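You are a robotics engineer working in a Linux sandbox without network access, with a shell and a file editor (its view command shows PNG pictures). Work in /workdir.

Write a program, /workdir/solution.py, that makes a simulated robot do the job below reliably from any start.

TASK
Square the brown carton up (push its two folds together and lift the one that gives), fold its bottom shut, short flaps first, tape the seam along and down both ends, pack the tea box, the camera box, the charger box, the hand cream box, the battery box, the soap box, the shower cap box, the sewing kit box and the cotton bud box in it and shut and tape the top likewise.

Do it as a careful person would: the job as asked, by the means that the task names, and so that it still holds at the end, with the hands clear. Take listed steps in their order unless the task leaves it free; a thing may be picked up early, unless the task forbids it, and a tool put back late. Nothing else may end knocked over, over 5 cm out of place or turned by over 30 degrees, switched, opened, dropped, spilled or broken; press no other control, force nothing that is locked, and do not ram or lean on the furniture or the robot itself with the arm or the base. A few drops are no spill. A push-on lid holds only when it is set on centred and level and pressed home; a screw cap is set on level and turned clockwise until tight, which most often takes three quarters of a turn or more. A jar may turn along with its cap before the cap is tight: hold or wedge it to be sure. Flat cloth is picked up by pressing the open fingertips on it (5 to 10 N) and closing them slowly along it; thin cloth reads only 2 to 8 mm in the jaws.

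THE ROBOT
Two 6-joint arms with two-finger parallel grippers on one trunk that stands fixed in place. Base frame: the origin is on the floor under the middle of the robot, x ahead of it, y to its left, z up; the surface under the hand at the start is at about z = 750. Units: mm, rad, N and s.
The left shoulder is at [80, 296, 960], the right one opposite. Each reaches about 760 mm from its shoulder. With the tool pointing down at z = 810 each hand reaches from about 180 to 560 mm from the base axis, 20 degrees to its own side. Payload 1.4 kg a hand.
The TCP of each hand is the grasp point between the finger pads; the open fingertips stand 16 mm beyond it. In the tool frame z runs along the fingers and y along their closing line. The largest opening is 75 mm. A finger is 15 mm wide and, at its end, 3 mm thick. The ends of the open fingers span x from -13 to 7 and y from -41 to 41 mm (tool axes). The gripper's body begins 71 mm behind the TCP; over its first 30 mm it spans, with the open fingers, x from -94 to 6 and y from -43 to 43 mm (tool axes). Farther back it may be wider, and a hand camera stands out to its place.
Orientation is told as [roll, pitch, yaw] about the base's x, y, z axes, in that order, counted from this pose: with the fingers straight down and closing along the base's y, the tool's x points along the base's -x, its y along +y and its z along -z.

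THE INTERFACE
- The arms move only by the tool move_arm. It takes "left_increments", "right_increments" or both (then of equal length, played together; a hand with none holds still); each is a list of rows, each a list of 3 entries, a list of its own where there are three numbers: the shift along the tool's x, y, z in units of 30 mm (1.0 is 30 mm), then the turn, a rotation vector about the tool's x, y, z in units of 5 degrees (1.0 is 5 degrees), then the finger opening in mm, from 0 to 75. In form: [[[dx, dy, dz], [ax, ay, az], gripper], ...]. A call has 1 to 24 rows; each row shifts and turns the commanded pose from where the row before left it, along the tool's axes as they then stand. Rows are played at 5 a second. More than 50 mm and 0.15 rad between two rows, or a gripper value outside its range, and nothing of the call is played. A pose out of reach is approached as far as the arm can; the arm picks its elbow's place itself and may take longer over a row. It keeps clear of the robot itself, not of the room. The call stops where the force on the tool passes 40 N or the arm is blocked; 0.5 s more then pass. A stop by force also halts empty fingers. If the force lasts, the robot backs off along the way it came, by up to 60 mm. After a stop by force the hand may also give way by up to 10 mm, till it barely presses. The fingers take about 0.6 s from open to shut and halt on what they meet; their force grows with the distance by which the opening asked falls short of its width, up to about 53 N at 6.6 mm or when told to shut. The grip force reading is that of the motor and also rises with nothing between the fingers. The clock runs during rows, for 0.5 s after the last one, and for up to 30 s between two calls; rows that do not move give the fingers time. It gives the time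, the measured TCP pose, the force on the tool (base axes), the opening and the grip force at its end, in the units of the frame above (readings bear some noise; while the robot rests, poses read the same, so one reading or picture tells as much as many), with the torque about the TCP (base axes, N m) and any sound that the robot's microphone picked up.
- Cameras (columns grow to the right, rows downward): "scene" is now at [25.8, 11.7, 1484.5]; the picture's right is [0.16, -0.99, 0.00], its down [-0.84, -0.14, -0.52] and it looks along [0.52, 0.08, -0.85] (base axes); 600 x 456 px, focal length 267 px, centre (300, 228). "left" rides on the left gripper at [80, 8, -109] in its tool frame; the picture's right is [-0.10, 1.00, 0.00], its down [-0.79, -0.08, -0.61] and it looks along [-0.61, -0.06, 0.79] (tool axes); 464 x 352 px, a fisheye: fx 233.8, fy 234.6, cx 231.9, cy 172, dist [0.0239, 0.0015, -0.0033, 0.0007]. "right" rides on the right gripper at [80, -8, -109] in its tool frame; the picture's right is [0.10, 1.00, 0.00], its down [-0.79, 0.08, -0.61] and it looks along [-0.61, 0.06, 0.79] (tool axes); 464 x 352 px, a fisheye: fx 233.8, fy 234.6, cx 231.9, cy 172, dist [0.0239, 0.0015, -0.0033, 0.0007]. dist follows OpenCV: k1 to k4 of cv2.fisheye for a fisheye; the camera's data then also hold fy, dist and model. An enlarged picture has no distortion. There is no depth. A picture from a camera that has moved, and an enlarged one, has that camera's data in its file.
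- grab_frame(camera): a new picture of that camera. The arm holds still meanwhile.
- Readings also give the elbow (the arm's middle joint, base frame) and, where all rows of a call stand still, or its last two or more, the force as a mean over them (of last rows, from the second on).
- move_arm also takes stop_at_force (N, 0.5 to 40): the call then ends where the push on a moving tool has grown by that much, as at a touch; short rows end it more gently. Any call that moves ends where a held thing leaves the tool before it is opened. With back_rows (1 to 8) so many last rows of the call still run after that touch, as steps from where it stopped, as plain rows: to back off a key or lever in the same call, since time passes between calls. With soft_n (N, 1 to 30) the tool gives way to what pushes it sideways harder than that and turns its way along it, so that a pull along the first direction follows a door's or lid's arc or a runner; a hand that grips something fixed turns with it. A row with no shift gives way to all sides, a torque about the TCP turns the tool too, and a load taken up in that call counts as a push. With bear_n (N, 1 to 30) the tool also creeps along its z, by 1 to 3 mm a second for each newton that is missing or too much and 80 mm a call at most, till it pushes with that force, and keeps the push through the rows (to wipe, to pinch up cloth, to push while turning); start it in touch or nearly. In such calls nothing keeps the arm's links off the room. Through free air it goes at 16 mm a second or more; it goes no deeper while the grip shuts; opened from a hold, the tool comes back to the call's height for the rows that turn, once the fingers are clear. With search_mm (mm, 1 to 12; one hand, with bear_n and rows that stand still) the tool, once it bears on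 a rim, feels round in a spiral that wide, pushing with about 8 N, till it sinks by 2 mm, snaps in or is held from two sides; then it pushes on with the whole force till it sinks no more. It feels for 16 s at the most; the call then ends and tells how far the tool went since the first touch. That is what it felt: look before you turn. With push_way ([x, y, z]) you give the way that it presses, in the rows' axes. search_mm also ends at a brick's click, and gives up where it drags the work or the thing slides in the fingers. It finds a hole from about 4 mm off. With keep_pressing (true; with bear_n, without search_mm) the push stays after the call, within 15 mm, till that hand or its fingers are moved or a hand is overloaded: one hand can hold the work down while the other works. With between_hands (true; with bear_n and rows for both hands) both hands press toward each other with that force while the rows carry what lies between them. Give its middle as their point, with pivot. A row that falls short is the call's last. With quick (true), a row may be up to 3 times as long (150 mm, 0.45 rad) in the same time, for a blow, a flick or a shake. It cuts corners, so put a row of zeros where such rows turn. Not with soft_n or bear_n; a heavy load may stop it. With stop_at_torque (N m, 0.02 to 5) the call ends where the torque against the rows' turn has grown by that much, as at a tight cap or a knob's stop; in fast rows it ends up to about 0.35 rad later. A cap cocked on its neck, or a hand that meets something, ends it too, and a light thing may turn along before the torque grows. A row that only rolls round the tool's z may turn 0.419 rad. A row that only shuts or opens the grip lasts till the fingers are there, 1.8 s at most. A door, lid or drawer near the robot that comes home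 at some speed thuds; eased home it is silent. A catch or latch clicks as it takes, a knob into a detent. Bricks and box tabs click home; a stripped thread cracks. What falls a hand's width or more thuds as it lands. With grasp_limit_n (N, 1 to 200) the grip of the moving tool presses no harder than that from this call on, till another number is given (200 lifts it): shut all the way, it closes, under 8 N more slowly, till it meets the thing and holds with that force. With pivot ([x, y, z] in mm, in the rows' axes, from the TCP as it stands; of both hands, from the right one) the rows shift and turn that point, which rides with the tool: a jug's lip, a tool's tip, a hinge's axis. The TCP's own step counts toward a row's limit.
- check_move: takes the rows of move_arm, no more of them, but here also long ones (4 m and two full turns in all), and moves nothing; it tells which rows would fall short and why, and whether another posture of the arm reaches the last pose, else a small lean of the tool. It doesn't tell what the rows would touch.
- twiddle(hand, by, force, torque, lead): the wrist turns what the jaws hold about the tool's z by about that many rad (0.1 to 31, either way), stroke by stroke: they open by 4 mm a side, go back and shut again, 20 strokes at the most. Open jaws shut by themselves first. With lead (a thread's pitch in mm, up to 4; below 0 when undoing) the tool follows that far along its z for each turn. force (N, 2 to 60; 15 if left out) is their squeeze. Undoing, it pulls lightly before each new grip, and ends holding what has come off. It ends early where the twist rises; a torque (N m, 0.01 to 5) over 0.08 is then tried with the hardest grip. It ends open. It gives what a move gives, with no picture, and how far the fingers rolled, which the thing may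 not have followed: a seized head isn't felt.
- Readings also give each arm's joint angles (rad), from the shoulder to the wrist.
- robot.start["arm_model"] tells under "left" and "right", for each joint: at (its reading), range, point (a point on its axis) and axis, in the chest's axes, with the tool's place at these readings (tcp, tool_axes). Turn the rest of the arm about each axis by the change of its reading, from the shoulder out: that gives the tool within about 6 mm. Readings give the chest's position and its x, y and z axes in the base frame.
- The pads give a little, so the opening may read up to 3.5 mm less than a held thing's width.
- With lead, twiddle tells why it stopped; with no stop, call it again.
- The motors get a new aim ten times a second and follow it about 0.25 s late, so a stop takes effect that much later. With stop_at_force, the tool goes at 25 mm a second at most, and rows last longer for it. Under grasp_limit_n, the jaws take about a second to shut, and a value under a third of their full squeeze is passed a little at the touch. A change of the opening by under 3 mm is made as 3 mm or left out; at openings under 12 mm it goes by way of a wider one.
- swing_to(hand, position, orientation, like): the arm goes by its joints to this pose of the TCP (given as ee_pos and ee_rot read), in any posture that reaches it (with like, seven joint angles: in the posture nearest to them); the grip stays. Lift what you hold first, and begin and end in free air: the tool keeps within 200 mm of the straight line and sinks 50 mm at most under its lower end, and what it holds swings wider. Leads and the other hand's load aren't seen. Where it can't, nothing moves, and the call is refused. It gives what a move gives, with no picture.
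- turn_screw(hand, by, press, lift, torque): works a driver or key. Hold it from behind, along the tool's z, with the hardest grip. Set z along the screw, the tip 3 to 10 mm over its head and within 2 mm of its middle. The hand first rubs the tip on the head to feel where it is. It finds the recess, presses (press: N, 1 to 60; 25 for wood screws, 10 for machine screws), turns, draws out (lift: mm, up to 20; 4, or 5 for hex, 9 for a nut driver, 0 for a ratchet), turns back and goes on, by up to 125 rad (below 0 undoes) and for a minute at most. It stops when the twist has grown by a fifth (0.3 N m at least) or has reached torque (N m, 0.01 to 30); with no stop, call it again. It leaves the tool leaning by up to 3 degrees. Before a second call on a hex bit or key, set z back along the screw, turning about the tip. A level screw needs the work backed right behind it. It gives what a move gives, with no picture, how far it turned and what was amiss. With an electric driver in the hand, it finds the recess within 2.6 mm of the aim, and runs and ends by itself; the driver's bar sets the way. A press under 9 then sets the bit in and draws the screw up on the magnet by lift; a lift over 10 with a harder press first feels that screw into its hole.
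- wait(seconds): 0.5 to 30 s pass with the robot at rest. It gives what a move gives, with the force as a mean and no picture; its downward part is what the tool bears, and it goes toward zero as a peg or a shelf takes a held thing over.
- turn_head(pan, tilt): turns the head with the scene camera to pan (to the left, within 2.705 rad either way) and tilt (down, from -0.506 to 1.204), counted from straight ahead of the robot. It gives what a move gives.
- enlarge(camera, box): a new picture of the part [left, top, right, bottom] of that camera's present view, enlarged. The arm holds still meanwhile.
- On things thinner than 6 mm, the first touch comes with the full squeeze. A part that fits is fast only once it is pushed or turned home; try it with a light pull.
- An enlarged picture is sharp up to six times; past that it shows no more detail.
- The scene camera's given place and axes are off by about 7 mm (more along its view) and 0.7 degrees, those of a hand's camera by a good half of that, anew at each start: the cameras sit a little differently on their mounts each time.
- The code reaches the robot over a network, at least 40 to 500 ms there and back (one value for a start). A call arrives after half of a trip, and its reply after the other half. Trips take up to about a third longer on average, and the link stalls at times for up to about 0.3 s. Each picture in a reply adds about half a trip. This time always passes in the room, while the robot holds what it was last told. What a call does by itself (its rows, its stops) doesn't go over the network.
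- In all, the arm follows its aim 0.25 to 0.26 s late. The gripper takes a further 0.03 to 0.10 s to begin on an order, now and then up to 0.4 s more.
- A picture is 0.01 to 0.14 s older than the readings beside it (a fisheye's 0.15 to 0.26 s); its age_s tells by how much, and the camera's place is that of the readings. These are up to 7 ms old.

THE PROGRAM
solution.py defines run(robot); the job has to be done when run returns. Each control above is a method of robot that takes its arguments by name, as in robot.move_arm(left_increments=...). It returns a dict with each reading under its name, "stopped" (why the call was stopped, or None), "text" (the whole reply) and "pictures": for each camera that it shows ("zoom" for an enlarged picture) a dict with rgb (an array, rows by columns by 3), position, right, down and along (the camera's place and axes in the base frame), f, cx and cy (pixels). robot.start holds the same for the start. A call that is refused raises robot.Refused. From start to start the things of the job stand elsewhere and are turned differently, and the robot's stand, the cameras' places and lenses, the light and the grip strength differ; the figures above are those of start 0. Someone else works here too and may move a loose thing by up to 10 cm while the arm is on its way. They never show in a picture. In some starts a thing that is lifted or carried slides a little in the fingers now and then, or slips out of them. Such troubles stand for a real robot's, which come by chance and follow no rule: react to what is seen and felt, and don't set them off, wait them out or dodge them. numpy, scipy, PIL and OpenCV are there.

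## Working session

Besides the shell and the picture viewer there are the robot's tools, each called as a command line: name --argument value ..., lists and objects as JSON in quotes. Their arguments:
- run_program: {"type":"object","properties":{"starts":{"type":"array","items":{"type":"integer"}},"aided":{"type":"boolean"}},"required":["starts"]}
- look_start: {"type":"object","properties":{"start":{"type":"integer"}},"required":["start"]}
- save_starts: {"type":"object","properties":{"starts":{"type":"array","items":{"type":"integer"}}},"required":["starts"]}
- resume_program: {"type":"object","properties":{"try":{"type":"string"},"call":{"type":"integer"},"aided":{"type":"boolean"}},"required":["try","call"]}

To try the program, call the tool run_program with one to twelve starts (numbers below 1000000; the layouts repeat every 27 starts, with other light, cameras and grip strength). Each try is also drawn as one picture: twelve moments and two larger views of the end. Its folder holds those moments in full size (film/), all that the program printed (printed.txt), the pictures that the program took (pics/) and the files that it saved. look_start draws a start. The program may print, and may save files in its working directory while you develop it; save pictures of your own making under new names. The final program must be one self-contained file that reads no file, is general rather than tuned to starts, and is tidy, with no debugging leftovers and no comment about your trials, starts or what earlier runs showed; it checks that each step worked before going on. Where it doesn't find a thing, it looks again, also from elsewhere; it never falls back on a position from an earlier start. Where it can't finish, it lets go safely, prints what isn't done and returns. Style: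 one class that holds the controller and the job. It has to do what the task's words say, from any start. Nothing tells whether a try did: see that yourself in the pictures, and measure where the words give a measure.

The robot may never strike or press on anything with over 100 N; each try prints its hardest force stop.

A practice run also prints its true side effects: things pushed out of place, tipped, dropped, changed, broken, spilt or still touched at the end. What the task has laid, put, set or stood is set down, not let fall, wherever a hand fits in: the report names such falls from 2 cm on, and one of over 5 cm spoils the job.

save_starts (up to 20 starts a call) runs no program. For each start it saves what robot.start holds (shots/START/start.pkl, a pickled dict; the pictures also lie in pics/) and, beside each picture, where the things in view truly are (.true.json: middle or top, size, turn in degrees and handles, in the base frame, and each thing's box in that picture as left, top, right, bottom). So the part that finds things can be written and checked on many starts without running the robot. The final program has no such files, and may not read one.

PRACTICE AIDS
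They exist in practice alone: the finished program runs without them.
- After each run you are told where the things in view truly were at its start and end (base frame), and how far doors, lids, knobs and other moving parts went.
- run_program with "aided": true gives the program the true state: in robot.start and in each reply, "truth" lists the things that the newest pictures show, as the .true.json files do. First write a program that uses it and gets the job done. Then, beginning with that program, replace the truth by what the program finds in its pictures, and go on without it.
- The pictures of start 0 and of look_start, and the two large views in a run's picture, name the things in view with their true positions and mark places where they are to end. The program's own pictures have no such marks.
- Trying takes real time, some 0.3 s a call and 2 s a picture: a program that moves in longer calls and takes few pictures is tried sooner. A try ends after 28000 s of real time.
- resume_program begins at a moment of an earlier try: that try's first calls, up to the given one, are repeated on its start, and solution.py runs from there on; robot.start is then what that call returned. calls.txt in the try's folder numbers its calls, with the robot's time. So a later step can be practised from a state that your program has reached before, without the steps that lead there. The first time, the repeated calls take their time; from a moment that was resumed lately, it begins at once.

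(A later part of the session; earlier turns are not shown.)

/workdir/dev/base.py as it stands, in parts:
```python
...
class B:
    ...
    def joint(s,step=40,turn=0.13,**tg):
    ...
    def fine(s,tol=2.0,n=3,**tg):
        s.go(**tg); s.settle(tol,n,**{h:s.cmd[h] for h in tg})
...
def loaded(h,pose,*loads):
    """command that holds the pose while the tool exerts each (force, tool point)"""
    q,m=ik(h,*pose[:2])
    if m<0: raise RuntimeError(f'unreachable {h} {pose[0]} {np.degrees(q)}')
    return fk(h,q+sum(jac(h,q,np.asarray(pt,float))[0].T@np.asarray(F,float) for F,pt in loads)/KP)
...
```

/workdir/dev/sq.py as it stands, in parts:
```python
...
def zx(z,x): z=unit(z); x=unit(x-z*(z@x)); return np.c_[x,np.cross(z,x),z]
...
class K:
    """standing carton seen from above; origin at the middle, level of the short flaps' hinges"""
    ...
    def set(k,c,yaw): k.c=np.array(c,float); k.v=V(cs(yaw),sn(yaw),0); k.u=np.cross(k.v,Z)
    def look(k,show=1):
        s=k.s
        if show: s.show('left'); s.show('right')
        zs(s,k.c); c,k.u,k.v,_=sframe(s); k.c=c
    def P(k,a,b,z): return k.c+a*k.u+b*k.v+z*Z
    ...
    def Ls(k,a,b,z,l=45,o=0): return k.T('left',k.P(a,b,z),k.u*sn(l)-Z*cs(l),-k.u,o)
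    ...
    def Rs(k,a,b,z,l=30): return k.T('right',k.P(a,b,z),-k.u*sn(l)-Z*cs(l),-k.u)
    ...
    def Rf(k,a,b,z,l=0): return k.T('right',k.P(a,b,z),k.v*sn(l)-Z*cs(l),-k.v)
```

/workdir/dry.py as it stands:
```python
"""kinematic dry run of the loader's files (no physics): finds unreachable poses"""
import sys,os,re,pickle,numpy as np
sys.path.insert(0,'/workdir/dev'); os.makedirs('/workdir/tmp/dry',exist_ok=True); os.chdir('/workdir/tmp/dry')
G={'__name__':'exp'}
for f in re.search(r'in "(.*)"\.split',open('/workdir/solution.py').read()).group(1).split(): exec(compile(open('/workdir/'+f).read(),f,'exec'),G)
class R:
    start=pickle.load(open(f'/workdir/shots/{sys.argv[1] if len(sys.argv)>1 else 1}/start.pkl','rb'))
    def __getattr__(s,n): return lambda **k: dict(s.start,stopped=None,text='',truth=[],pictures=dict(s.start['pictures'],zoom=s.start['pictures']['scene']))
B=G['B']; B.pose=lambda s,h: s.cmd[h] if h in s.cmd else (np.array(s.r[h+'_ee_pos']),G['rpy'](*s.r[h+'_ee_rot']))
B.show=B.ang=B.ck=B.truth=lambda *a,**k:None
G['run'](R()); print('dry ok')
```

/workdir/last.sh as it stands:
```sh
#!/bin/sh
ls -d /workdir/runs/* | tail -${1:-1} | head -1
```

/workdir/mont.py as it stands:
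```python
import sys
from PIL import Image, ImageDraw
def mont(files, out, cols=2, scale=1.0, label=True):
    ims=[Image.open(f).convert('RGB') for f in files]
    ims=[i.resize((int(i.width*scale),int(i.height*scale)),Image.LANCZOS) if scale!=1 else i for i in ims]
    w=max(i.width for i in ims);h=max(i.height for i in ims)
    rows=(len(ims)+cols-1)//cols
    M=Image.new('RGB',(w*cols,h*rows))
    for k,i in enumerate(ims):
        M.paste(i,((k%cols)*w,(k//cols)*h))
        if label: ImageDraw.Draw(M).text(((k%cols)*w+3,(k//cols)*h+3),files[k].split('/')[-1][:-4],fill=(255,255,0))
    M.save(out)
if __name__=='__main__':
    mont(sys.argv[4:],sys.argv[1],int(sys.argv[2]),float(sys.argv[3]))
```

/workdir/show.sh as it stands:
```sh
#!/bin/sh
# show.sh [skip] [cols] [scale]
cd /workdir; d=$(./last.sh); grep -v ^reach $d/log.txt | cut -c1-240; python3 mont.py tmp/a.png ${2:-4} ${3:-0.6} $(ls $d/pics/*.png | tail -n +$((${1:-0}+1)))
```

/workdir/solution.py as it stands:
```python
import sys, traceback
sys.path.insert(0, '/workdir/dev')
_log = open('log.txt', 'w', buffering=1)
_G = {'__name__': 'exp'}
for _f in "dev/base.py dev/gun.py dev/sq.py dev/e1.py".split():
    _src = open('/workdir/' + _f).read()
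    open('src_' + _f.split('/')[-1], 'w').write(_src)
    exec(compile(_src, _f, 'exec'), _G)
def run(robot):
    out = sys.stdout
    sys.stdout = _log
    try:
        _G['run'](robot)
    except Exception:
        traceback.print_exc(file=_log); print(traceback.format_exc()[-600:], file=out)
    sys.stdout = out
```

View /workdir/tmp/a.png

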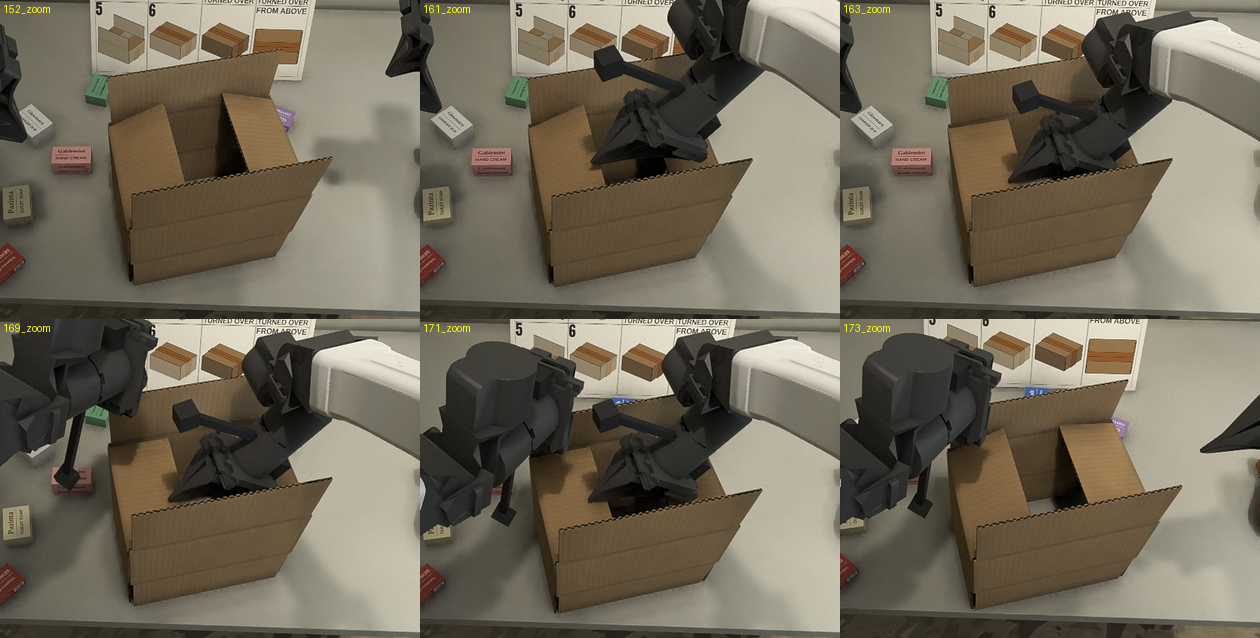

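```bash
cd /workdir
cat >> dev/sq.py <<'E'
def Lp(k,be,out=0,o=0,r=62,p=20,sg=1):
    t=Z*cs(be)-sg*k.v*sn(be); z=k.u*cs(p)-t*sn(p); return k.P(-108,84*sg,4)+r*t-out*z,zx(z,-t),o
K.Lp=Lp
E
cat > dev/e1.py <<'E'
def run(robot):
    s=B(robot,(43,126)); k=K(s); k.set((430,-79,932),15); Ls,Rs,Lp,Rf=k.Ls,k.Rs,k.Lp,k.Rf
    s.go(step=10,right=Rs(-55,-30,-16,36))
    s.joint(left=Lp(0,70,45)); s.fine(left=Lp(0,40,45)); s.fine(left=Lp(0,0,45)); k.look(); s.go(left=Lp(0)); k.look(); s.ck()
    s.go(step=10,left=[Lp(be) for be in (10,20,30,40,50)]); k.look(); s.ck()
    s.go(right=[Rs(-45,-35,60,36),Rs(20,-40,140,36),Rs(60,-120,150,36)]); k.look()
    s.go(step=10,left=[Lp(be) for be in (60,70)]); k.look(); s.ck()
    s.joint(right=Rf(0,-121,120)); s.fine(right=Rf(0,-121,78)); k.look()
    s.go(step=10,right=[Rf(0,-101,62),Rf(0,-76,50),Rf(0,-54,32)]); k.look(); s.ck()
E
python3 dry.py 1 | tail -30
```

```text
reach right [0. 0. 0.] 0.39
reach right [0. 0. 0.] 0.3
reach right [-6.  6.  6.] 0.04
reach right [-18.   0.   0.] 0.16
reach right [ -6. -12.   0.] 0.07
reach right [ 0. -6.  0.] 0.08
reach right [ 0. -6.  0.] 0.13
reach right [ 0. -6.  0.] 0.14
reach right [ 0. -6.  0.] 0.18
dry ok
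```

resume_program --try "runs/043_start1" --call 126 --aided true

```text
start 1: the program ran to its end; ended at 187 s after 20 calls; force stops 0; side effects: post carton back bottom is still touched; post carton front bottom is still touched; picture: runs/044_start1/film.png
truly, at the start (base frame, mm): brown carton middle [470.0, -60.0, 752.0], turned -90.0 degrees; tea box middle [409.0, 318.0, 773.0], turned -147.0 degrees; brown carton inside top [425.0, -60.0, 838.0], turned -90.0 degrees; camera box middle [517.0, 304.0, 772.0], turned 94.0 degrees; charger box middle [616.0, 211.0, 767.0], turned -134.0 degrees; hand cream box middle [540.0, 130.0, 768.0], turned -87.0 degrees; battery box middle [711.0, -104.0, 764.0], turned -3.0 degrees; soap box middle [449.0, 214.0, 762.0], turned 11.0 degrees; shower cap box middle [713.0, 95.0, 762.0], turned -14.0 degrees; sewing kit box middle [340.0, 221.0, 760.0], turned 140.0 degrees; cotton bud box middle [660.0, -239.0, 761.0], turned 65.0 degrees; blue tape gun middle [488.0, -461.0, 779.0], turned 2.0 degrees; brown carton back bottom flap middle [376.0, -230.0, 762.0], turned to 0.0 degrees (shut 90.0, open 0.0); brown carton left bottom flap middle [380.0, -25.0, 759.0], turned to 0.0 degrees (shut 90.0, open 0.0); brown carton left wall middle [470.0, -25.0, 759.0], turned to 2.0 degrees (shut 90.0, open 0.0); brown carton front bottom flap middle [376.0, -60.0, 752.0], turned to 0.0 degrees (shut 90.0, open 0.0)
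truly, at the end (base frame, mm): brown carton middle [348.0, -104.0, 886.0], turned -71.0 degrees; tea box middle [409.0, 318.0, 773.0], turned -147.0 degrees; camera box middle [517.0, 304.0, 772.0], turned 94.0 degrees; charger box middle [616.0, 211.0, 767.0], turned -134.0 degrees; hand cream box middle [540.0, 130.0, 768.0], turned -87.0 degrees; battery box middle [711.0, -104.0, 764.0], turned -3.0 degrees; shower cap box middle [713.0, 95.0, 762.0], turned -14.0 degrees; sewing kit box middle [340.0, 221.0, 760.0], turned 140.0 degrees; cotton bud box middle [660.0, -239.0, 761.0], turned 65.0 degrees; brown carton front bottom flap middle [368.0, -97.0, 975.0], turned to 29.2 degrees (shut 90.0, open 0.0); brown carton left bottom flap middle [405.0, -5.0, 935.0], turned to 88.3 degrees (shut 90.0, open 0.0); brown carton left wall middle [392.0, 36.0, 886.0], turned to 87.9 degrees (shut 90.0, open 0.0); brown carton back bottom flap middle [476.0, -67.0, 953.0], turned to 69.1 degrees (shut 90.0, open 0.0); brown carton right bottom flap middle [457.0, -154.0, 934.0], turned to 89.2 degrees (shut 90.0, open 0.0); brown carton back wall middle [514.0, -55.0, 886.0], turned to 92.1 degrees (shut 90.0, open 0.0); brown carton left top flap middle [392.0, 36.0, 797.0], turned to -0.0 degrees (shut 90.0, open 0.0)
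truly, parts that move: brown carton back bottom flap turns from 90 (shut) to 0 (open) degrees: 0 at the start, -1.5 to 69.1 on the way, 69.1 at the end; brown carton left bottom flap turns from 90 (shut) to 0 (open) degrees: 0 at the start, 0 to 98.7 on the way, 88.3 at the end; brown carton left wall turns from 90 (shut) to 0 (open) degrees: 2 at the start, 2 to 87.9 on the way, 87.9 at the end; brown carton front bottom flap turns from 90 (shut) to 0 (open) degrees: 0 at the start, -1.5 to 29.2 on the way, 29.2 at the end; brown carton right bottom flap turns from 90 (shut) to 0 (open) degrees: 70.5 at the start, 70.5 to 93.2 on the way, 89.2 at the end; brown carton right wall turns from 90 (shut) to 0 (open) degrees: 87.7 at the start, 87.7 to 87.7 on the way, 87.7 at the end; brown carton back wall turns from 90 (shut) to 0 (open) degrees: 92.3 at the start, 92.1 to 92.3 on the way, 92.1 at the end; brown carton left top flap turns from 90 (shut) to 0 (open) degrees: -0 at the start, -0 to -0 on the way, -0 at the end
```

```bash
cd /workdir; ./show.sh 0 4 0.55
```

```text
 l p=[483.5  47.7 998.4] err=[-2.4  1.9 -2.8] [ 0.8  0.8 -0.2] F=[-4.6, 1.2, 0.0] op=44.5
 r p=[389.7 -41.7 947.6] err=[ 0.3  1.6 17.8] [ 1.1 -1.1  0.1] F=[-0.1, -0.3, 4.5] op=0.0
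    {'Bbf': -1.5, 'fbf': -1.5, 'lbf': 98.7, 'lw': 87.7, 'rbf': 93.0} [[347.0, -101.0, 886.0], -75.0, 90]
 l p=[487.2  48.7 999.5] err=[3.9 1.4 0.9] [ 0.4 -0.8  0.4] F=[1.1, 0.9, 0.2] op=2.8
 r p=[389.5 -41.7 947.6] err=[ 0.1  1.6 17.8] [ 1.1 -1.   0.1] F=[-0.7, -0.6, 3.3] op=0.0
    {'Bbf': 3.7, 'fbf': -1.5, 'lbf': 98.7, 'lw': 87.7, 'rbf': 93.0} [[346.0, -102.0, 886.0], -75.0, 90]
--ck 134  t 172.4
 l p=[438.7  36.  972.8] err=[ 2.3  2.  -3.7] [-0.3  2.6  1.2] F=[1.8, 0.5, 2.8] op=2.8
 r p=[389.4 -41.5 947.9] err=[ 0.   1.8 18.1] [ 1.2 -1.   0.1] F=[-0.4, -0.1, 4.8] op=0.0
    {'Bbf': 48.8, 'fbf': -1.5, 'lbf': 98.7, 'lw': 87.7, 'rbf': 93.2} [[345.0, -104.0, 886.0], -74.0, 90]
--ck 136  t 175.1
 l p=[438.4  35.7 972.9] err=[ 2.   1.7 -3.6] [-0.3  2.6  1.1] F=[1.4, 0.9, 2.5] op=2.8
 r p=[ 330.4 -181.2 1101.1] err=[4.  0.4 5.4] [-0.4  0.3  0.2] F=[3.5, 1.9, 0.9] op=0.0
    {'Bbf': 48.9, 'Bw': 92.3, 'fbf': -1.4, 'lbf': 85.3, 'lw': 87.7} [[345.0, -104.0, 886.0], -74.0, 90]
 l p=[422.1  29.6 955.7] err=[-0.5 -1.  -2.1] [-0.2  2.2 -0.3] F=[-1.9, 2.5, 4.4] op=2.8
 r p=[ 329.9 -181.6 1101.2] err=[3.5 0.  5.5] [-0.3  0.4  0.2] F=[2.9, 0.5, 0.7] op=0.0
    {'Bbf': 67.4, 'Bw': 92.3, 'fbf': -1.4, 'lbf': 87.5, 'lw': 87.7} [[340.0, -106.0, 887.0], -74.0, 88]
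--ck 140  t 179.5
 l p=[422.1  29.6 955.7] err=[-0.5 -1.  -2.1] [-0.1  2.3 -0.4] F=[0.1, 1.9, 1.8] op=2.8
 r p=[ 304.3 -115.7 1029.7] err=[-2.5 -0.5  8.8] [ 0.9 -0.3  0.4] F=[0.0, -0.3, 2.3] op=0.0
    {'Bbf': 67.4, 'Bw': 92.3, 'fbf': -1.4, 'lbf': 87.5, 'lw': 87.7} [[340.0, -106.0, 887.0], -74.0, 88]
 l p=[425.2  34.6 949.9] err=[ 2.6  4.  -7.9] [0.5 2.7 1.6] F=[0.8, 0.4, 1.2] op=2.8
 r p=[ 365.2  -97.3 1009.3] err=[-5.6 -0.1 26.7] [ 1.6 -2.   0.1] F=[-7.2, -4.2, 4.2] op=0.0
    {'Bbf': 69.1, 'fbf': 29.2, 'lbf': 88.3, 'lw': 87.9, 'rbf': 89.2} [[348.0, -104.0, 886.0], -71.0, 90]
--ck 146  t 187.1
```

View /workdir/tmp/a.png

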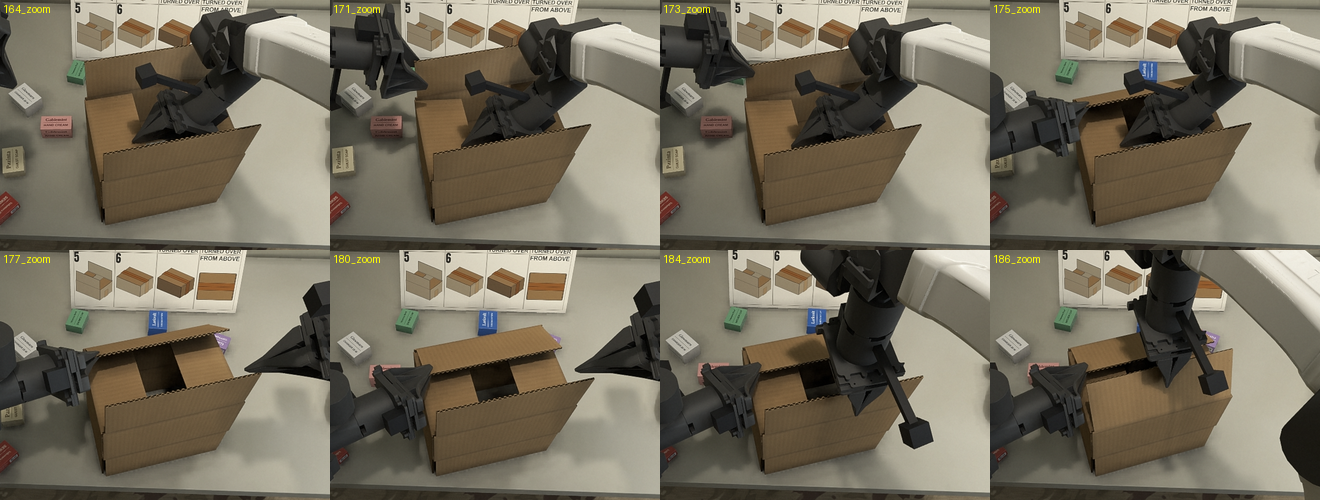

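```bash
cd /workdir
cat > dev/e1.py <<'E'
def run(robot):
    s=B(robot,(44,146)); k=K(s); k.set((429,-76,932),19); Ls,Rs,Lp,Rf=k.Ls,k.Rs,k.Lp,k.Rf
    s.go(step=10,right=[Rf(10,-30,25),Rf(20,-18,8)]); k.look()
    s.go(step=10,right=[Rf(35,-18,-10),Rf(50,-22,-40)]); k.look(); s.ck()
    s.go(left=[Lp(70,0,25),Lp(55,50,40)]); k.look()
    s.go(left=[Ls(-170,20,100,45,64),Ls(-65,20,100,45,64)]); k.look(); s.ck()
    s.go(step=10,left=[Ls(-65,15,60,45,64),Ls(-65,0,20,45,64),Ls(-65,0,-40,45,64)]); k.look(); s.ck()
    s.go(right=[Rf(60,-22,30),Rf(150,-60,120)]); k.look(); s.ck()
E
python3 dry.py 1 | tail -30
```

```text
reach right [ 0. -6.  0.] 0.16
reach right [ 0. -6.  0.] 0.2
reach right [0. 0. 0.] 0.1
reach right [0. 0. 0.] 0.24
reach left [0. 0. 0.] 0.65
reach left [0. 0. 0.] 0.71
reach left [0. 0. 0.] 0.88
reach left [0. 0. 0.] 1.06
reach left [0. 0. 0.] 1.11
reach right [ 0. -6.  0.] 0.13
reach right [  0. -18.   0.] 0.11
dry ok
```

resume_program --try "runs/044_start1" --call 146 --aided true

```text
start 1: the program ran to its end; ended at 203 s after 12 calls; force stops 0; side effects: post carton back bottom is still touched; post carton front bottom is still touched; picture: runs/045_start1/film.png
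truly, at the start (base frame, mm): brown carton middle [470.0, -60.0, 752.0], turned -90.0 degrees; tea box middle [409.0, 318.0, 773.0], turned -147.0 degrees; brown carton inside top [425.0, -60.0, 838.0], turned -90.0 degrees; camera box middle [517.0, 304.0, 772.0], turned 94.0 degrees; charger box middle [616.0, 211.0, 767.0], turned -134.0 degrees; hand cream box middle [540.0, 130.0, 768.0], turned -87.0 degrees; battery box middle [711.0, -104.0, 764.0], turned -3.0 degrees; soap box middle [449.0, 214.0, 762.0], turned 11.0 degrees; shower cap box middle [713.0, 95.0, 762.0], turned -14.0 degrees; sewing kit box middle [340.0, 221.0, 760.0], turned 140.0 degrees; cotton bud box middle [660.0, -239.0, 761.0], turned 65.0 degrees; blue tape gun middle [488.0, -461.0, 779.0], turned 2.0 degrees; brown carton back bottom flap middle [376.0, -230.0, 762.0], turned to 0.0 degrees (shut 90.0, open 0.0); brown carton left bottom flap middle [380.0, -25.0, 759.0], turned to 0.0 degrees (shut 90.0, open 0.0); brown carton left wall middle [470.0, -25.0, 759.0], turned to 2.0 degrees (shut 90.0, open 0.0); brown carton front bottom flap middle [376.0, -60.0, 752.0], turned to 0.0 degrees (shut 90.0, open 0.0)
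truly, at the end (base frame, mm): brown carton middle [400.0, -94.0, 886.0], turned -60.0 degrees; tea box middle [409.0, 318.0, 773.0], turned -147.0 degrees; brown carton inside top [476.0, -51.0, 931.0], turned -60.0 degrees; camera box middle [517.0, 304.0, 772.0], turned 94.0 degrees; charger box middle [616.0, 211.0, 767.0], turned -134.0 degrees; hand cream box middle [540.0, 130.0, 768.0], turned -87.0 degrees; battery box middle [711.0, -104.0, 764.0], turned -3.0 degrees; soap box middle [449.0, 214.0, 762.0], turned 11.0 degrees; shower cap box middle [713.0, 95.0, 762.0], turned -14.0 degrees; sewing kit box middle [340.0, 221.0, 760.0], turned 140.0 degrees; cotton bud box middle [660.0, -239.0, 761.0], turned 65.0 degrees; brown carton left bottom flap middle [437.0, 16.0, 934.0], turned to 89.2 degrees (shut 90.0, open 0.0); brown carton back bottom flap middle [518.0, -29.0, 955.0], turned to 64.7 degrees (shut 90.0, open 0.0); brown carton front bottom flap middle [437.0, -73.0, 946.0], turned to 78.3 degrees (shut 90.0, open 0.0); brown carton left wall middle [416.0, 54.0, 886.0], turned to 89.3 degrees (shut 90.0, open 0.0); brown carton back wall middle [552.0, -9.0, 886.0], turned to 90.7 degrees (shut 90.0, open 0.0)
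truly, parts that move: brown carton back bottom flap turns from 90 (shut) to 0 (open) degrees: 0 at the start, -1.5 to 69.3 on the way, 64.7 at the end; brown carton left bottom flap turns from 90 (shut) to 0 (open) degrees: 0 at the start, 0 to 98.7 on the way, 89.2 at the end; brown carton left wall turns from 90 (shut) to 0 (open) degrees: 2 at the start, 2 to 89.5 on the way, 89.3 at the end; brown carton front bottom flap turns from 90 (shut) to 0 (open) degrees: 0 at the start, -1.5 to 78.3 on the way, 78.3 at the end; brown carton right bottom flap turns from 90 (shut) to 0 (open) degrees: 80.2 at the start, 80.2 to 93.2 on the way, 88.9 at the end; brown carton back wall turns from 90 (shut) to 0 (open) degrees: 92.3 at the start, 90.7 to 92.3 on the way, 90.7 at the end; brown carton right wall turns from 90 (shut) to 0 (open) degrees: 89.2 at the start, 89.2 to 89.3 on the way, 89.3 at the end
```

```bash
cd /workdir; ./show.sh 0 4 0.55
```

```text
 l p=[431.   42.5 949.9] err=[ 8.4 11.9 -7.9] [0.9 2.5 4.5] F=[2.8, 0.0, 0.7] op=2.8
 r p=[ 385.5 -107.2  982.4] err=[-31.3  -5.9  25.5] [-0.8  5.   0.9] F=[-5.0, -0.3, 7.3] op=0.0
    {'Bbf': 69.3, 'fbf': 41.4, 'lbf': 88.1, 'lw': 88.6, 'rbf': 89.0} [[363.0, -101.0, 886.0], -68.0, 90]
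 l p=[441.5  58.3 949.5] err=[18.9 27.7 -8.3] [1.4 2.2 8.9] F=[5.8, 1.3, 0.1] op=2.8
 r p=[ 405.8 -123.4  955. ] err=[-35.3  -0.   45.4] [0.4 3.8 1.2] F=[-19.2, -5.8, 9.3] op=0.0
    {'Bbf': 69.0, 'fbf': 49.7, 'lbf': 88.2, 'lw': 89.1, 'rbf': 88.9} [[389.0, -90.0, 884.0], -63.0, 89]
--ck 150  t 191.3
 l p=[414.6  94.5 981.1] err=[ 2.2 -1.4  1.1] [ 0.6 -0.8  0.2] F=[2.7, -0.7, -2.3] op=39.8
 r p=[ 407.4 -123.   955. ] err=[-33.7   0.4  45.4] [0.6 3.6 1.2] F=[-11.6, -3.2, 11.8] op=0.0
    {'fbf': 49.4, 'lbf': 87.8, 'lw': 89.2, 'rbf': 87.2, 'rw': 89.2} [[391.0, -90.0, 884.0], -63.0, 89]
 l p=[ 446.3   30.3 1036.1] err=[-4.2  3.6 -6.5] [ 0.9  0.8 -0.3] F=[-4.4, 2.7, -3.9] op=63.8
 r p=[ 407.8 -122.9  955. ] err=[-33.3   0.5  45.4] [0.6 3.6 1.2] F=[-10.6, -1.2, 11.3] op=0.0
    {'Bbf': 39.3, 'fbf': 49.4, 'lbf': 87.8, 'rbf': 87.1, 'rw': 89.3} [[391.0, -90.0, 884.0], -63.0, 89]
--ck 154  t 196.6
 l p=[461.4  -2.8 958.6] err=[ 28.7 -20.5  56. ] [-6.6 -9.4 -0.5] F=[-0.8, 0.4, 9.0] op=63.8
 r p=[ 411.3 -121.8  952. ] err=[-29.8   1.6  42.4] [0.9 3.1 1.2] F=[-8.0, -2.6, 10.7] op=0.0
    {'Bbf': 65.0, 'fbf': 77.1, 'lbf': 89.1, 'lw': 89.5, 'rbf': 88.9} [[393.0, -89.0, 884.0], -63.0, 89]
--ck 156  t 200.5
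 l p=[464.8  -3.4 959.1] err=[ 32.1 -21.1  56.5] [ -6.7 -10.2  -0.1] F=[-1.6, 1.7, 9.3] op=63.8
 r p=[ 478.6 -205.9 1063.1] err=[ 0.6  4.2 -3.3] [0.6 0.7 0.1] F=[9.4, 3.0, 5.6] op=0.0
    {'Bbf': 64.7, 'Bw': 90.7, 'fbf': 78.3, 'lbf': 89.2, 'lw': 89.3} [[400.0, -94.0, 886.0], -60.0, 90]
--ck 158  t 202.8
```

View /workdir/tmp/a.png

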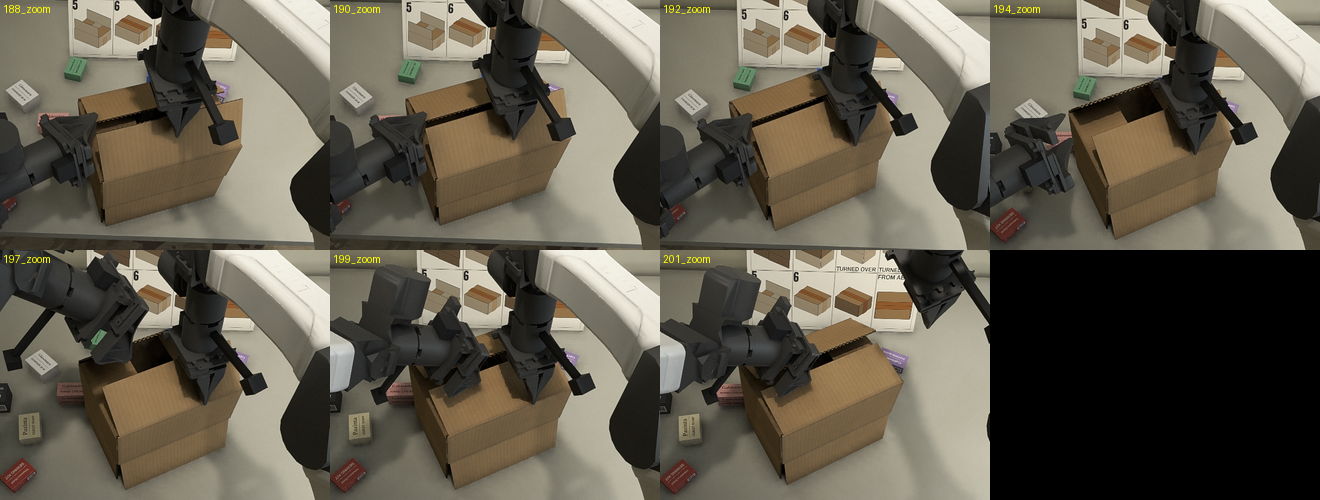

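```bash
cd /workdir
cat >> dev/sq.py <<'E'
def press(h,w,F): return loaded(h,w[:2],(-F*Z,V(0,0,17)))+(w[2],)
E
cat > dev/e1.py <<'E'
def run(robot):
    s=B(robot,(44,140)); k=K(s); k.set((423,-82,932),16); Ls,Rs,Lp,Rf=k.Ls,k.Rs,k.Lp,k.Rf
    s.go(step=10,left=Lp(82),right=Rs(200,-60,150,40)); k.look()
    s.go(left=[Lp(82,0,20),Lp(60,5,30),Lp(50,50,40)]); k.look()
    s.go(left=Lp(0,60,45,sg=-1)); s.fine(left=Lp(0,40,45,sg=-1)); s.fine(left=Lp(0,0,45,sg=-1)); s.go(left=Lp(0,sg=-1)); k.look(); s.ck()
    s.go(step=10,left=[Lp(be,sg=-1) for be in range(10,83,12)]); k.look()
    s.go(left=[Lp(82,0,20,sg=-1),Lp(60,5,30,sg=-1),Lp(50,50,40,sg=-1)]); k.look(); s.ck()
    s.go(left=[Ls(-170,0,100,40,75)]); s.fine(left=Ls(-65,0,85,40,75)); k.look(); s.ck()
    s.go(step=10,left=[press('left',Ls(-65,0,z,40,o),F) for z,o,F in((55,75,1),(35,60,6),(20,45,10),(8,36,15))]); k.look(); s.ck()
E
python3 dry.py 1 | tail -30
```

```text
reach right [-24. -18.   0.] 0.05
reach left [0. 0. 0.] 0.54
reach left [0. 0. 0.] 0.63
reach left [0. 0. 0.] 0.76
reach left [0. 0. 0.] 0.83
reach left [0. 0. 0.] 0.89
reach left [0. 0. 0.] 0.94
dry ok
```

resume_program --try "runs/044_start1" --call 140 --aided true

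```text
start 1: the program ran to its end; ended at 209 s after 22 calls; force stops 0; side effects: post carton front bottom is still touched; picture: runs/046_start1/film.png
truly, at the start (base frame, mm): brown carton middle [470.0, -60.0, 752.0], turned -90.0 degrees; tea box middle [409.0, 318.0, 773.0], turned -147.0 degrees; brown carton inside top [425.0, -60.0, 838.0], turned -90.0 degrees; camera box middle [517.0, 304.0, 772.0], turned 94.0 degrees; charger box middle [616.0, 211.0, 767.0], turned -134.0 degrees; hand cream box middle [540.0, 130.0, 768.0], turned -87.0 degrees; battery box middle [711.0, -104.0, 764.0], turned -3.0 degrees; soap box middle [449.0, 214.0, 762.0], turned 11.0 degrees; shower cap box middle [713.0, 95.0, 762.0], turned -14.0 degrees; sewing kit box middle [340.0, 221.0, 760.0], turned 140.0 degrees; cotton bud box middle [660.0, -239.0, 761.0], turned 65.0 degrees; blue tape gun middle [488.0, -461.0, 779.0], turned 2.0 degrees; brown carton back bottom flap middle [376.0, -230.0, 762.0], turned to 0.0 degrees (shut 90.0, open 0.0); brown carton left bottom flap middle [380.0, -25.0, 759.0], turned to 0.0 degrees (shut 90.0, open 0.0); brown carton left wall middle [470.0, -25.0, 759.0], turned to 2.0 degrees (shut 90.0, open 0.0); brown carton front bottom flap middle [376.0, -60.0, 752.0], turned to 0.0 degrees (shut 90.0, open 0.0)
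truly, at the end (base frame, mm): brown carton middle [324.0, -104.0, 886.0], turned -77.0 degrees; tea box middle [409.0, 318.0, 773.0], turned -147.0 degrees; brown carton inside top [408.0, -84.0, 931.0], turned -77.0 degrees; camera box middle [517.0, 304.0, 772.0], turned 94.0 degrees; charger box middle [616.0, 211.0, 767.0], turned -134.0 degrees; hand cream box middle [540.0, 130.0, 768.0], turned -87.0 degrees; battery box middle [711.0, -104.0, 764.0], turned -3.0 degrees; soap box middle [449.0, 214.0, 762.0], turned 11.0 degrees; shower cap box middle [713.0, 95.0, 762.0], turned -14.0 degrees; sewing kit box middle [340.0, 221.0, 760.0], turned 140.0 degrees; cotton bud box middle [660.0, -239.0, 761.0], turned 65.0 degrees; brown carton left bottom flap middle [390.0, -7.0, 935.0], turned to 87.6 degrees (shut 90.0, open 0.0); brown carton front bottom flap middle [356.0, -96.0, 965.0], turned to 50.3 degrees (shut 90.0, open 0.0); brown carton left wall middle [380.0, 35.0, 886.0], turned to 89.6 degrees (shut 90.0, open 0.0); brown carton back bottom flap middle [471.0, -69.0, 974.0], turned to 31.5 degrees (shut 90.0, open 0.0); brown carton right bottom flap middle [427.0, -160.0, 935.0], turned to 87.1 degrees (shut 90.0, open 0.0)
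truly, parts that move: brown carton back bottom flap turns from 90 (shut) to 0 (open) degrees: 0 at the start, -1.5 to 79.5 on the way, 31.5 at the end; brown carton left bottom flap turns from 90 (shut) to 0 (open) degrees: 0 at the start, 0 to 98.7 on the way, 87.6 at the end; brown carton left wall turns from 90 (shut) to 0 (open) degrees: 2 at the start, 2 to 90.6 on the way, 89.6 at the end; brown carton front bottom flap turns from 90 (shut) to 0 (open) degrees: 0 at the start, -1.5 to 74.8 on the way, 50.3 at the end; brown carton right bottom flap turns from 90 (shut) to 0 (open) degrees: 80.2 at the start, 80.2 to 93.2 on the way, 87.1 at the end; brown carton back wall turns from 90 (shut) to 0 (open) degrees: 92.3 at the start, 92.3 to 92.3 on the way, 92.3 at the end; brown carton left top flap turns from 90 (shut) to 0 (open) degrees: -0 at the start, -0 to -0 on the way, -0 at the end
```

```bash
cd /workdir; ./show.sh 0 4 0.55
```

```text
 l p=[416.   27.1 942.1] err=[ 1.  -0.9 -2.5] [ 0.1  1.3 -0.2] F=[0.6, 0.7, 3.7] op=2.8
 r p=[ 414.6 -292.8 1101.2] err=[-0.8  5.2  4.6] [0.6 0.1 0.4] F=[-6.7, 3.9, -4.7] op=0.0
    {'Bbf': 79.5, 'Bw': 92.3, 'lbf': 88.7, 'ltf': -0.0, 'lw': 87.7} [[339.0, -107.0, 887.0], -74.0, 87]
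 l p=[403.7  69.4 987.3] err=[ 2.3 -2.7 -1.1] [ 0.6 -0.6  0.1] F=[1.9, -2.0, 0.4] op=40.0
 r p=[ 414.8 -293.2 1101.5] err=[-0.6  4.8  4.9] [ 0.6 -0.   0.4] F=[-3.0, 2.9, -3.3] op=0.0
    {'Bbf': 39.9, 'Bw': 92.3, 'fbf': -1.3, 'lbf': 83.8, 'lw': 87.7} [[333.0, -113.0, 886.0], -70.0, 90]
 l p=[298.6 -10.8 997.1] err=[ 0.7  0.  -1.5] [0.2 0.3 0. ] F=[-0.6, 1.4, 0.0] op=2.5
 r p=[ 414.8 -293.2 1101.5] err=[-0.6  4.8  4.9] [ 0.6 -0.   0.4] F=[-2.8, 2.5, -3.7] op=0.0
    {'Bbf': 39.8, 'fbf': -1.3, 'lbf': 83.8, 'lw': 87.7, 'rbf': 88.7} [[328.0, -114.0, 886.0], -70.0, 90]
--ck 152  t 193.6
 l p=[357.2   6.1 951. ] err=[ 6.6 -3.1  5.8] [ 0.1 -3.6  1.2] F=[0.3, 0.0, 3.2] op=2.5
 r p=[ 414.8 -293.2 1101.5] err=[-0.6  4.8  4.9] [ 0.6 -0.   0.4] F=[-2.9, 2.5, -3.0] op=0.0
    {'Bbf': 31.3, 'fbf': 74.8, 'lbf': 88.7, 'ltf': -0.0, 'lw': 90.6} [[315.0, -119.0, 893.0], -71.0, 91]
 l p=[325.5  45.3 991.4] err=[ 1.8 -2.6 -3. ] [0.7 0.8 0.4] F=[-1.2, -1.9, -1.4] op=40.0
 r p=[ 414.8 -293.1 1101.5] err=[-0.6  4.9  4.9] [ 0.6 -0.   0.4] F=[-3.0, 2.6, -2.3] op=0.0
    {'Bbf': 31.4, 'fbf': 35.6, 'lbf': 86.4, 'lw': 89.6, 'rbf': 85.9} [[307.0, -113.0, 886.0], -74.0, 90]
--ck 156  t 199.8
 l p=[ 368.8  -16.8 1028.8] err=[-0.5  1.4 -4.5] [ 0.9  1.3 -0.3] F=[1.3, -0.7, 0.7] op=75.0
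 r p=[ 414.8 -293.2 1101.5] err=[-0.6  4.8  4.9] [ 0.6 -0.   0.4] F=[-3.0, 2.2, -2.9] op=0.0
    {'Bbf': 31.4, 'fbf': 35.6, 'lbf': 86.4, 'lw': 89.6, 'rbf': 85.9} [[307.0, -113.0, 886.0], -74.0, 90]
--ck 160  t 204.5
 l p=[355.6 -11.3 963.1] err=[ 27.3 -41.7  75.3] [-14.4  -8.3  -1. ] F=[0.4, 3.7, 23.4] op=37.5
 r p=[ 414.8 -293.2 1101.5] err=[-0.6  4.8  4.9] [ 0.6 -0.   0.4] F=[-3.2, 2.1, -2.1] op=0.0
    {'Bbf': 31.5, 'fbf': 50.3, 'lbf': 87.6, 'lw': 89.6, 'rbf': 87.1} [[324.0, -104.0, 886.0], -77.0, 90]
--ck 162  t 209.1
```

View /workdir/tmp/a.png

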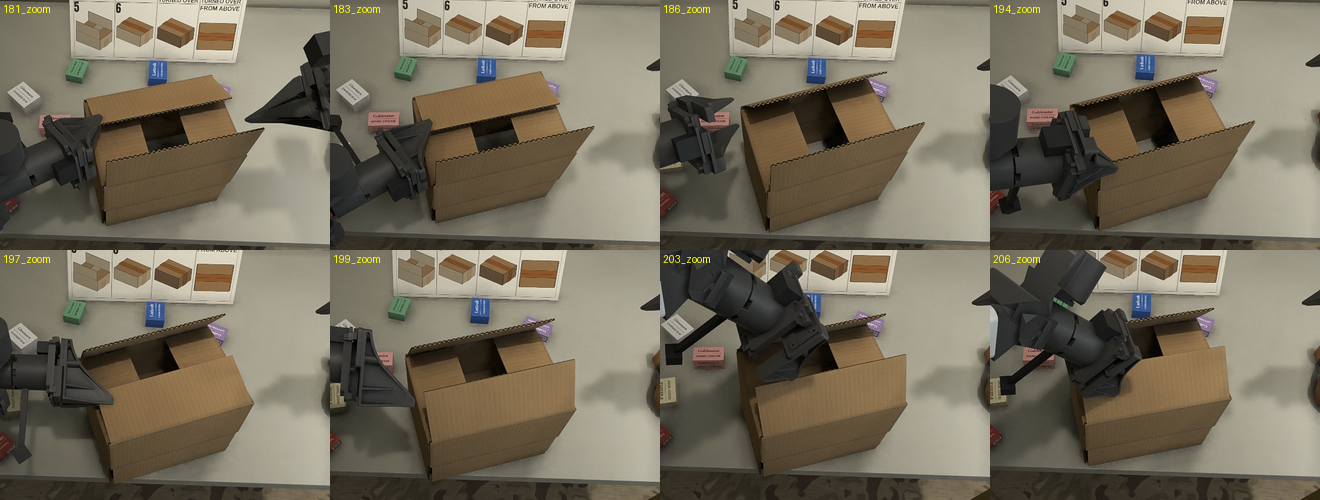

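```bash
cd /workdir
cat > dev/e1.py <<'E'
def run(robot):
    s=B(robot,(44,140)); k=K(s); k.set((423,-82,932),16); Ls,Rs,Lp,Ro=k.Ls,k.Rs,k.Lp,k.Ro
    PR=lambda b,z,F,o=0: press('right',Ro(65,b,z,30,o),F)
    s.joint(right=Ro(90,20,130,30)); s.fine(right=Ro(65,25,55,30)); k.look()
    s.go(step=10,left=Lp(78),right=PR(25,20,3)); s.go(left=[Lp(78,0,12),Lp(78,50,12)]); s.go(right=PR(25,6,10)); k.look(); s.ck()
    s.go(left=[Lp(40,70,45),Lp(0,60,45,sg=-1)]); s.fine(left=Lp(0,40,45,sg=-1)); s.fine(left=Lp(0,0,45,sg=-1)); s.go(left=Lp(0,sg=-1)); k.look(); s.ck()
    s.go(step=10,left=[Lp(be,sg=-1) for be in range(10,83,12)]); k.look(); s.ck()
    s.go(step=10,right=[PR(25,40,2),PR(0,40,2,50)]); k.look()
    s.go(step=10,right=PR(0,20,8,50)); s.go(left=[Lp(80,0,12,sg=-1),Lp(80,50,12,sg=-1)]); s.go(right=PR(0,6,15,50)); k.look(); s.ck()
    s.go(left=[Ls(-190,0,60,40,50)]); s.fine(left=Ls(-80,0,40,40,50)); s.go(step=10,left=press('left',Ls(-80,0,6,40,50),14)); k.look(); s.ck()
    s.go(right=[Ro(65,0,40,30,50),Ro(160,-40,120,30,50)]); k.look(); s.ck()
E
python3 dry.py 1 | grep -v '0. 0. 0.'
```

```text
reach right [18.  0.  0.] 0.11
reach right [6. 0. 0.] 0.09
reach right [6. 0. 0.] 0.23
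reach right [6. 0. 0.] 0.15
reach right [6. 0. 0.] 0.21
reach right [6. 0. 0.] 0.21
reach right [18.  0.  0.] 0.06
dry ok
```

resume_program --try "runs/044_start1" --call 140 --aided true

```text
start 1: the program ran to its end; ended at 223 s after 33 calls; force stops 0; side effects: post carton back bottom is still touched; post carton front bottom is still touched; picture: runs/047_start1/film.png
truly, at the start (base frame, mm): brown carton middle [470.0, -60.0, 752.0], turned -90.0 degrees; tea box middle [409.0, 318.0, 773.0], turned -147.0 degrees; brown carton inside top [425.0, -60.0, 838.0], turned -90.0 degrees; camera box middle [517.0, 304.0, 772.0], turned 94.0 degrees; charger box middle [616.0, 211.0, 767.0], turned -134.0 degrees; hand cream box middle [540.0, 130.0, 768.0], turned -87.0 degrees; battery box middle [711.0, -104.0, 764.0], turned -3.0 degrees; soap box middle [449.0, 214.0, 762.0], turned 11.0 degrees; shower cap box middle [713.0, 95.0, 762.0], turned -14.0 degrees; sewing kit box middle [340.0, 221.0, 760.0], turned 140.0 degrees; cotton bud box middle [660.0, -239.0, 761.0], turned 65.0 degrees; blue tape gun middle [488.0, -461.0, 779.0], turned 2.0 degrees; brown carton back bottom flap middle [376.0, -230.0, 762.0], turned to 0.0 degrees (shut 90.0, open 0.0); brown carton left bottom flap middle [380.0, -25.0, 759.0], turned to 0.0 degrees (shut 90.0, open 0.0); brown carton left wall middle [470.0, -25.0, 759.0], turned to 2.0 degrees (shut 90.0, open 0.0); brown carton front bottom flap middle [376.0, -60.0, 752.0], turned to 0.0 degrees (shut 90.0, open 0.0)
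truly, at the end (base frame, mm): brown carton middle [296.0, -141.0, 886.0], turned -78.0 degrees; tea box middle [409.0, 318.0, 773.0], turned -147.0 degrees; brown carton inside top [381.0, -124.0, 931.0], turned -78.0 degrees; camera box middle [517.0, 304.0, 772.0], turned 94.0 degrees; charger box middle [616.0, 211.0, 767.0], turned -134.0 degrees; hand cream box middle [540.0, 130.0, 768.0], turned -87.0 degrees; battery box middle [711.0, -104.0, 764.0], turned -3.0 degrees; soap box middle [449.0, 214.0, 762.0], turned 11.0 degrees; shower cap box middle [713.0, 95.0, 762.0], turned -14.0 degrees; sewing kit box middle [340.0, 221.0, 760.0], turned 140.0 degrees; cotton bud box middle [660.0, -239.0, 761.0], turned 65.0 degrees; brown carton left bottom flap middle [366.0, -43.0, 933.0], turned to 90.0 degrees (shut 90.0, open 0.0); brown carton left wall middle [356.0, -1.0, 886.0], turned to 92.1 degrees (shut 90.0, open 0.0); brown carton back bottom flap middle [422.0, -109.0, 937.0], turned to 90.3 degrees (shut 90.0, open 0.0); brown carton front bottom flap middle [321.0, -136.0, 972.0], turned to 36.1 degrees (shut 90.0, open 0.0); brown carton left top flap middle [356.0, -1.0, 796.0], turned to -0.0 degrees (shut 90.0, open 0.0)
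truly, parts that move: brown carton back bottom flap turns from 90 (shut) to 0 (open) degrees: 0 at the start, 0 to 90.3 on the way, 90.3 at the end; brown carton left bottom flap turns from 90 (shut) to 0 (open) degrees: 0 at the start, 0 to 90 on the way, 90 at the end; brown carton left wall turns from 90 (shut) to 0 (open) degrees: 2 at the start, 2 to 92.1 on the way, 92.1 at the end; brown carton front bottom flap turns from 90 (shut) to 0 (open) degrees: 0 at the start, -2.5 to 76.7 on the way, 36.1 at the end; brown carton back wall turns from 90 (shut) to 0 (open) degrees: 92.3 at the start, 92.3 to 92.3 on the way, 92.3 at the end; brown carton right bottom flap turns from 90 (shut) to 0 (open) degrees: 89.2 at the start, 89.2 to 90 on the way, 90 at the end; brown carton right wall turns from 90 (shut) to 0 (open) degrees: 87.7 at the start, 87.7 to 87.7 on the way, 87.7 at the end; brown carton left top flap turns from 90 (shut) to 0 (open) degrees: -0 at the start, -0 to -0 on the way, -0 at the end
```

```bash
cd /workdir; ./show.sh 0 5 0.45
```

```text
 l p=[422.1  29.6 955.9] err=[-0.5 -1.  -1.9] [-0.2  2.2 -0.3] F=[0.5, 0.3, 3.4] op=2.8
 r p=[ 464.8 -146.1 1002.5] err=[-0.7 -0.5  5.5] [ 0.6  0.  -0.2] F=[-5.1, -0.7, -2.3] op=0.0
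    {'Bbf': 67.4, 'Bw': 92.3, 'fbf': -1.4, 'lbf': 87.5, 'lw': 87.7, 'rbf': 89.2} [[340.0, -106.0, 887.0], -74.0, 88]
 l p=[387.7  65.2 947.8] err=[ 1.4 -3.3 -6.2] [0.6 1.4 0.2] F=[1.4, -2.7, -1.5] op=12.6
 r p=[ 463.8 -145.7  956. ] err=[ 2.  11.  32.4] [ 3.9 -3.4 -0.4] F=[-8.4, -1.8, 5.7] op=0.0
    {'Bbf': 90.3, 'Bw': 92.3, 'fbf': -1.4, 'lbf': 90.0, 'lw': 87.7, 'rbf': 90.0} [[340.0, -106.0, 886.0], -72.0, 90]
--ck 149  t 192.2
 l p=[311.8  -1.8 997.5] err=[ 3.3  0.9 -1.1] [ 0.4 -0.4  0.6] F=[0.4, -1.1, 0.0] op=2.5
 r p=[ 462.2 -145.8  955.9] err=[ 0.4 10.9 32.3] [ 3.9 -2.8 -0.4] F=[-4.6, 0.3, 6.7] op=0.0
    {'Bbf': 90.3, 'Bw': 92.3, 'fbf': -2.5, 'lbf': 90.0, 'rbf': 90.0} [[338.0, -107.0, 886.0], -72.0, 90]
--ck 156  t 199.8
 l p=[376.6  12.4 947.3] err=[11.7 -2.9  2.1] [ 0.7 -2.2  2.7] F=[3.5, -0.1, 2.1] op=2.8
 r p=[ 460.1 -146.8  956. ] err=[-1.7  9.9 32.4] [ 3.6 -2.4 -0.4] F=[-4.9, -0.6, 6.7] op=0.0
    {'Bbf': 90.3, 'fbf': 76.7, 'lbf': 90.0, 'lw': 87.7, 'rbf': 90.0} [[335.0, -109.0, 886.0], -72.0, 90]
--ck 158  t 203.3
 l p=[366.7  13.3 949.7] err=[ 1.8 -2.   4.5] [-0.2 -2.7 -0.5] F=[0.8, 1.4, 3.1] op=2.8
 r p=[ 444.  -150.   985.3] err=[8.  5.2 4.1] [ 1.1 -1.2  0.3] F=[7.6, 0.5, 2.5] op=50.1
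    {'Bbf': 82.2, 'fbf': 75.9, 'lbf': 89.4, 'lw': 87.7, 'rbf': 89.6, 'rw': 87.7} [[315.0, -107.0, 891.0], -75.0, 91]
 l p=[355.1  61.2 952. ] err=[ 3.  -2.2 -3.3] [0.5 0.6 0.5] F=[2.3, -0.7, -1.5] op=11.8
 r p=[ 422.5 -158.3  956.5] err=[15.3 14.1 36.7] [ 5.  -5.9  0.5] F=[4.0, 0.4, 15.0] op=50.4
    {'Bbf': 90.3, 'fbf': 42.4, 'lbf': 90.0, 'lw': 87.7, 'rbf': 90.0, 'rw': 87.7} [[298.0, -98.0, 886.0], -81.0, 90]
--ck 164  t 209.8
 l p=[359.8  18.  945.4] err=[ 25.  -26.9  50.9] [-8.2 -8.1 -1. ] F=[-3.0, 2.8, 15.5] op=49.6
 r p=[ 424.8 -172.1  956.1] err=[17.6  0.3 36.3] [ 1.5 -6.8  0.3] F=[3.2, -1.1, 13.9] op=49.3
    {'Bbf': 90.3, 'Bw': 92.3, 'fbf': 55.9, 'lbf': 90.0, 'lw': 92.1, 'rbf': 90.0} [[299.0, -140.0, 886.0], -76.0, 90]
--ck 171  t 220.2
 l p=[362.6  14.4 944.7] err=[ 27.8 -30.5  50.2] [-9.  -8.5 -1.4] F=[-0.9, 2.5, 13.4] op=49.8
 r p=[ 380.6 -289.9 1067.9] err=[1.8 1.8 0.5] [0.4 0.6 0.4] F=[-1.1, 1.0, -2.7] op=50.4
    {'Bbf': 90.3, 'fbf': 36.1, 'lbf': 90.0, 'ltf': -0.0, 'lw': 92.1} [[296.0, -141.0, 886.0], -78.0, 90]
--ck 173  t 222.4
```

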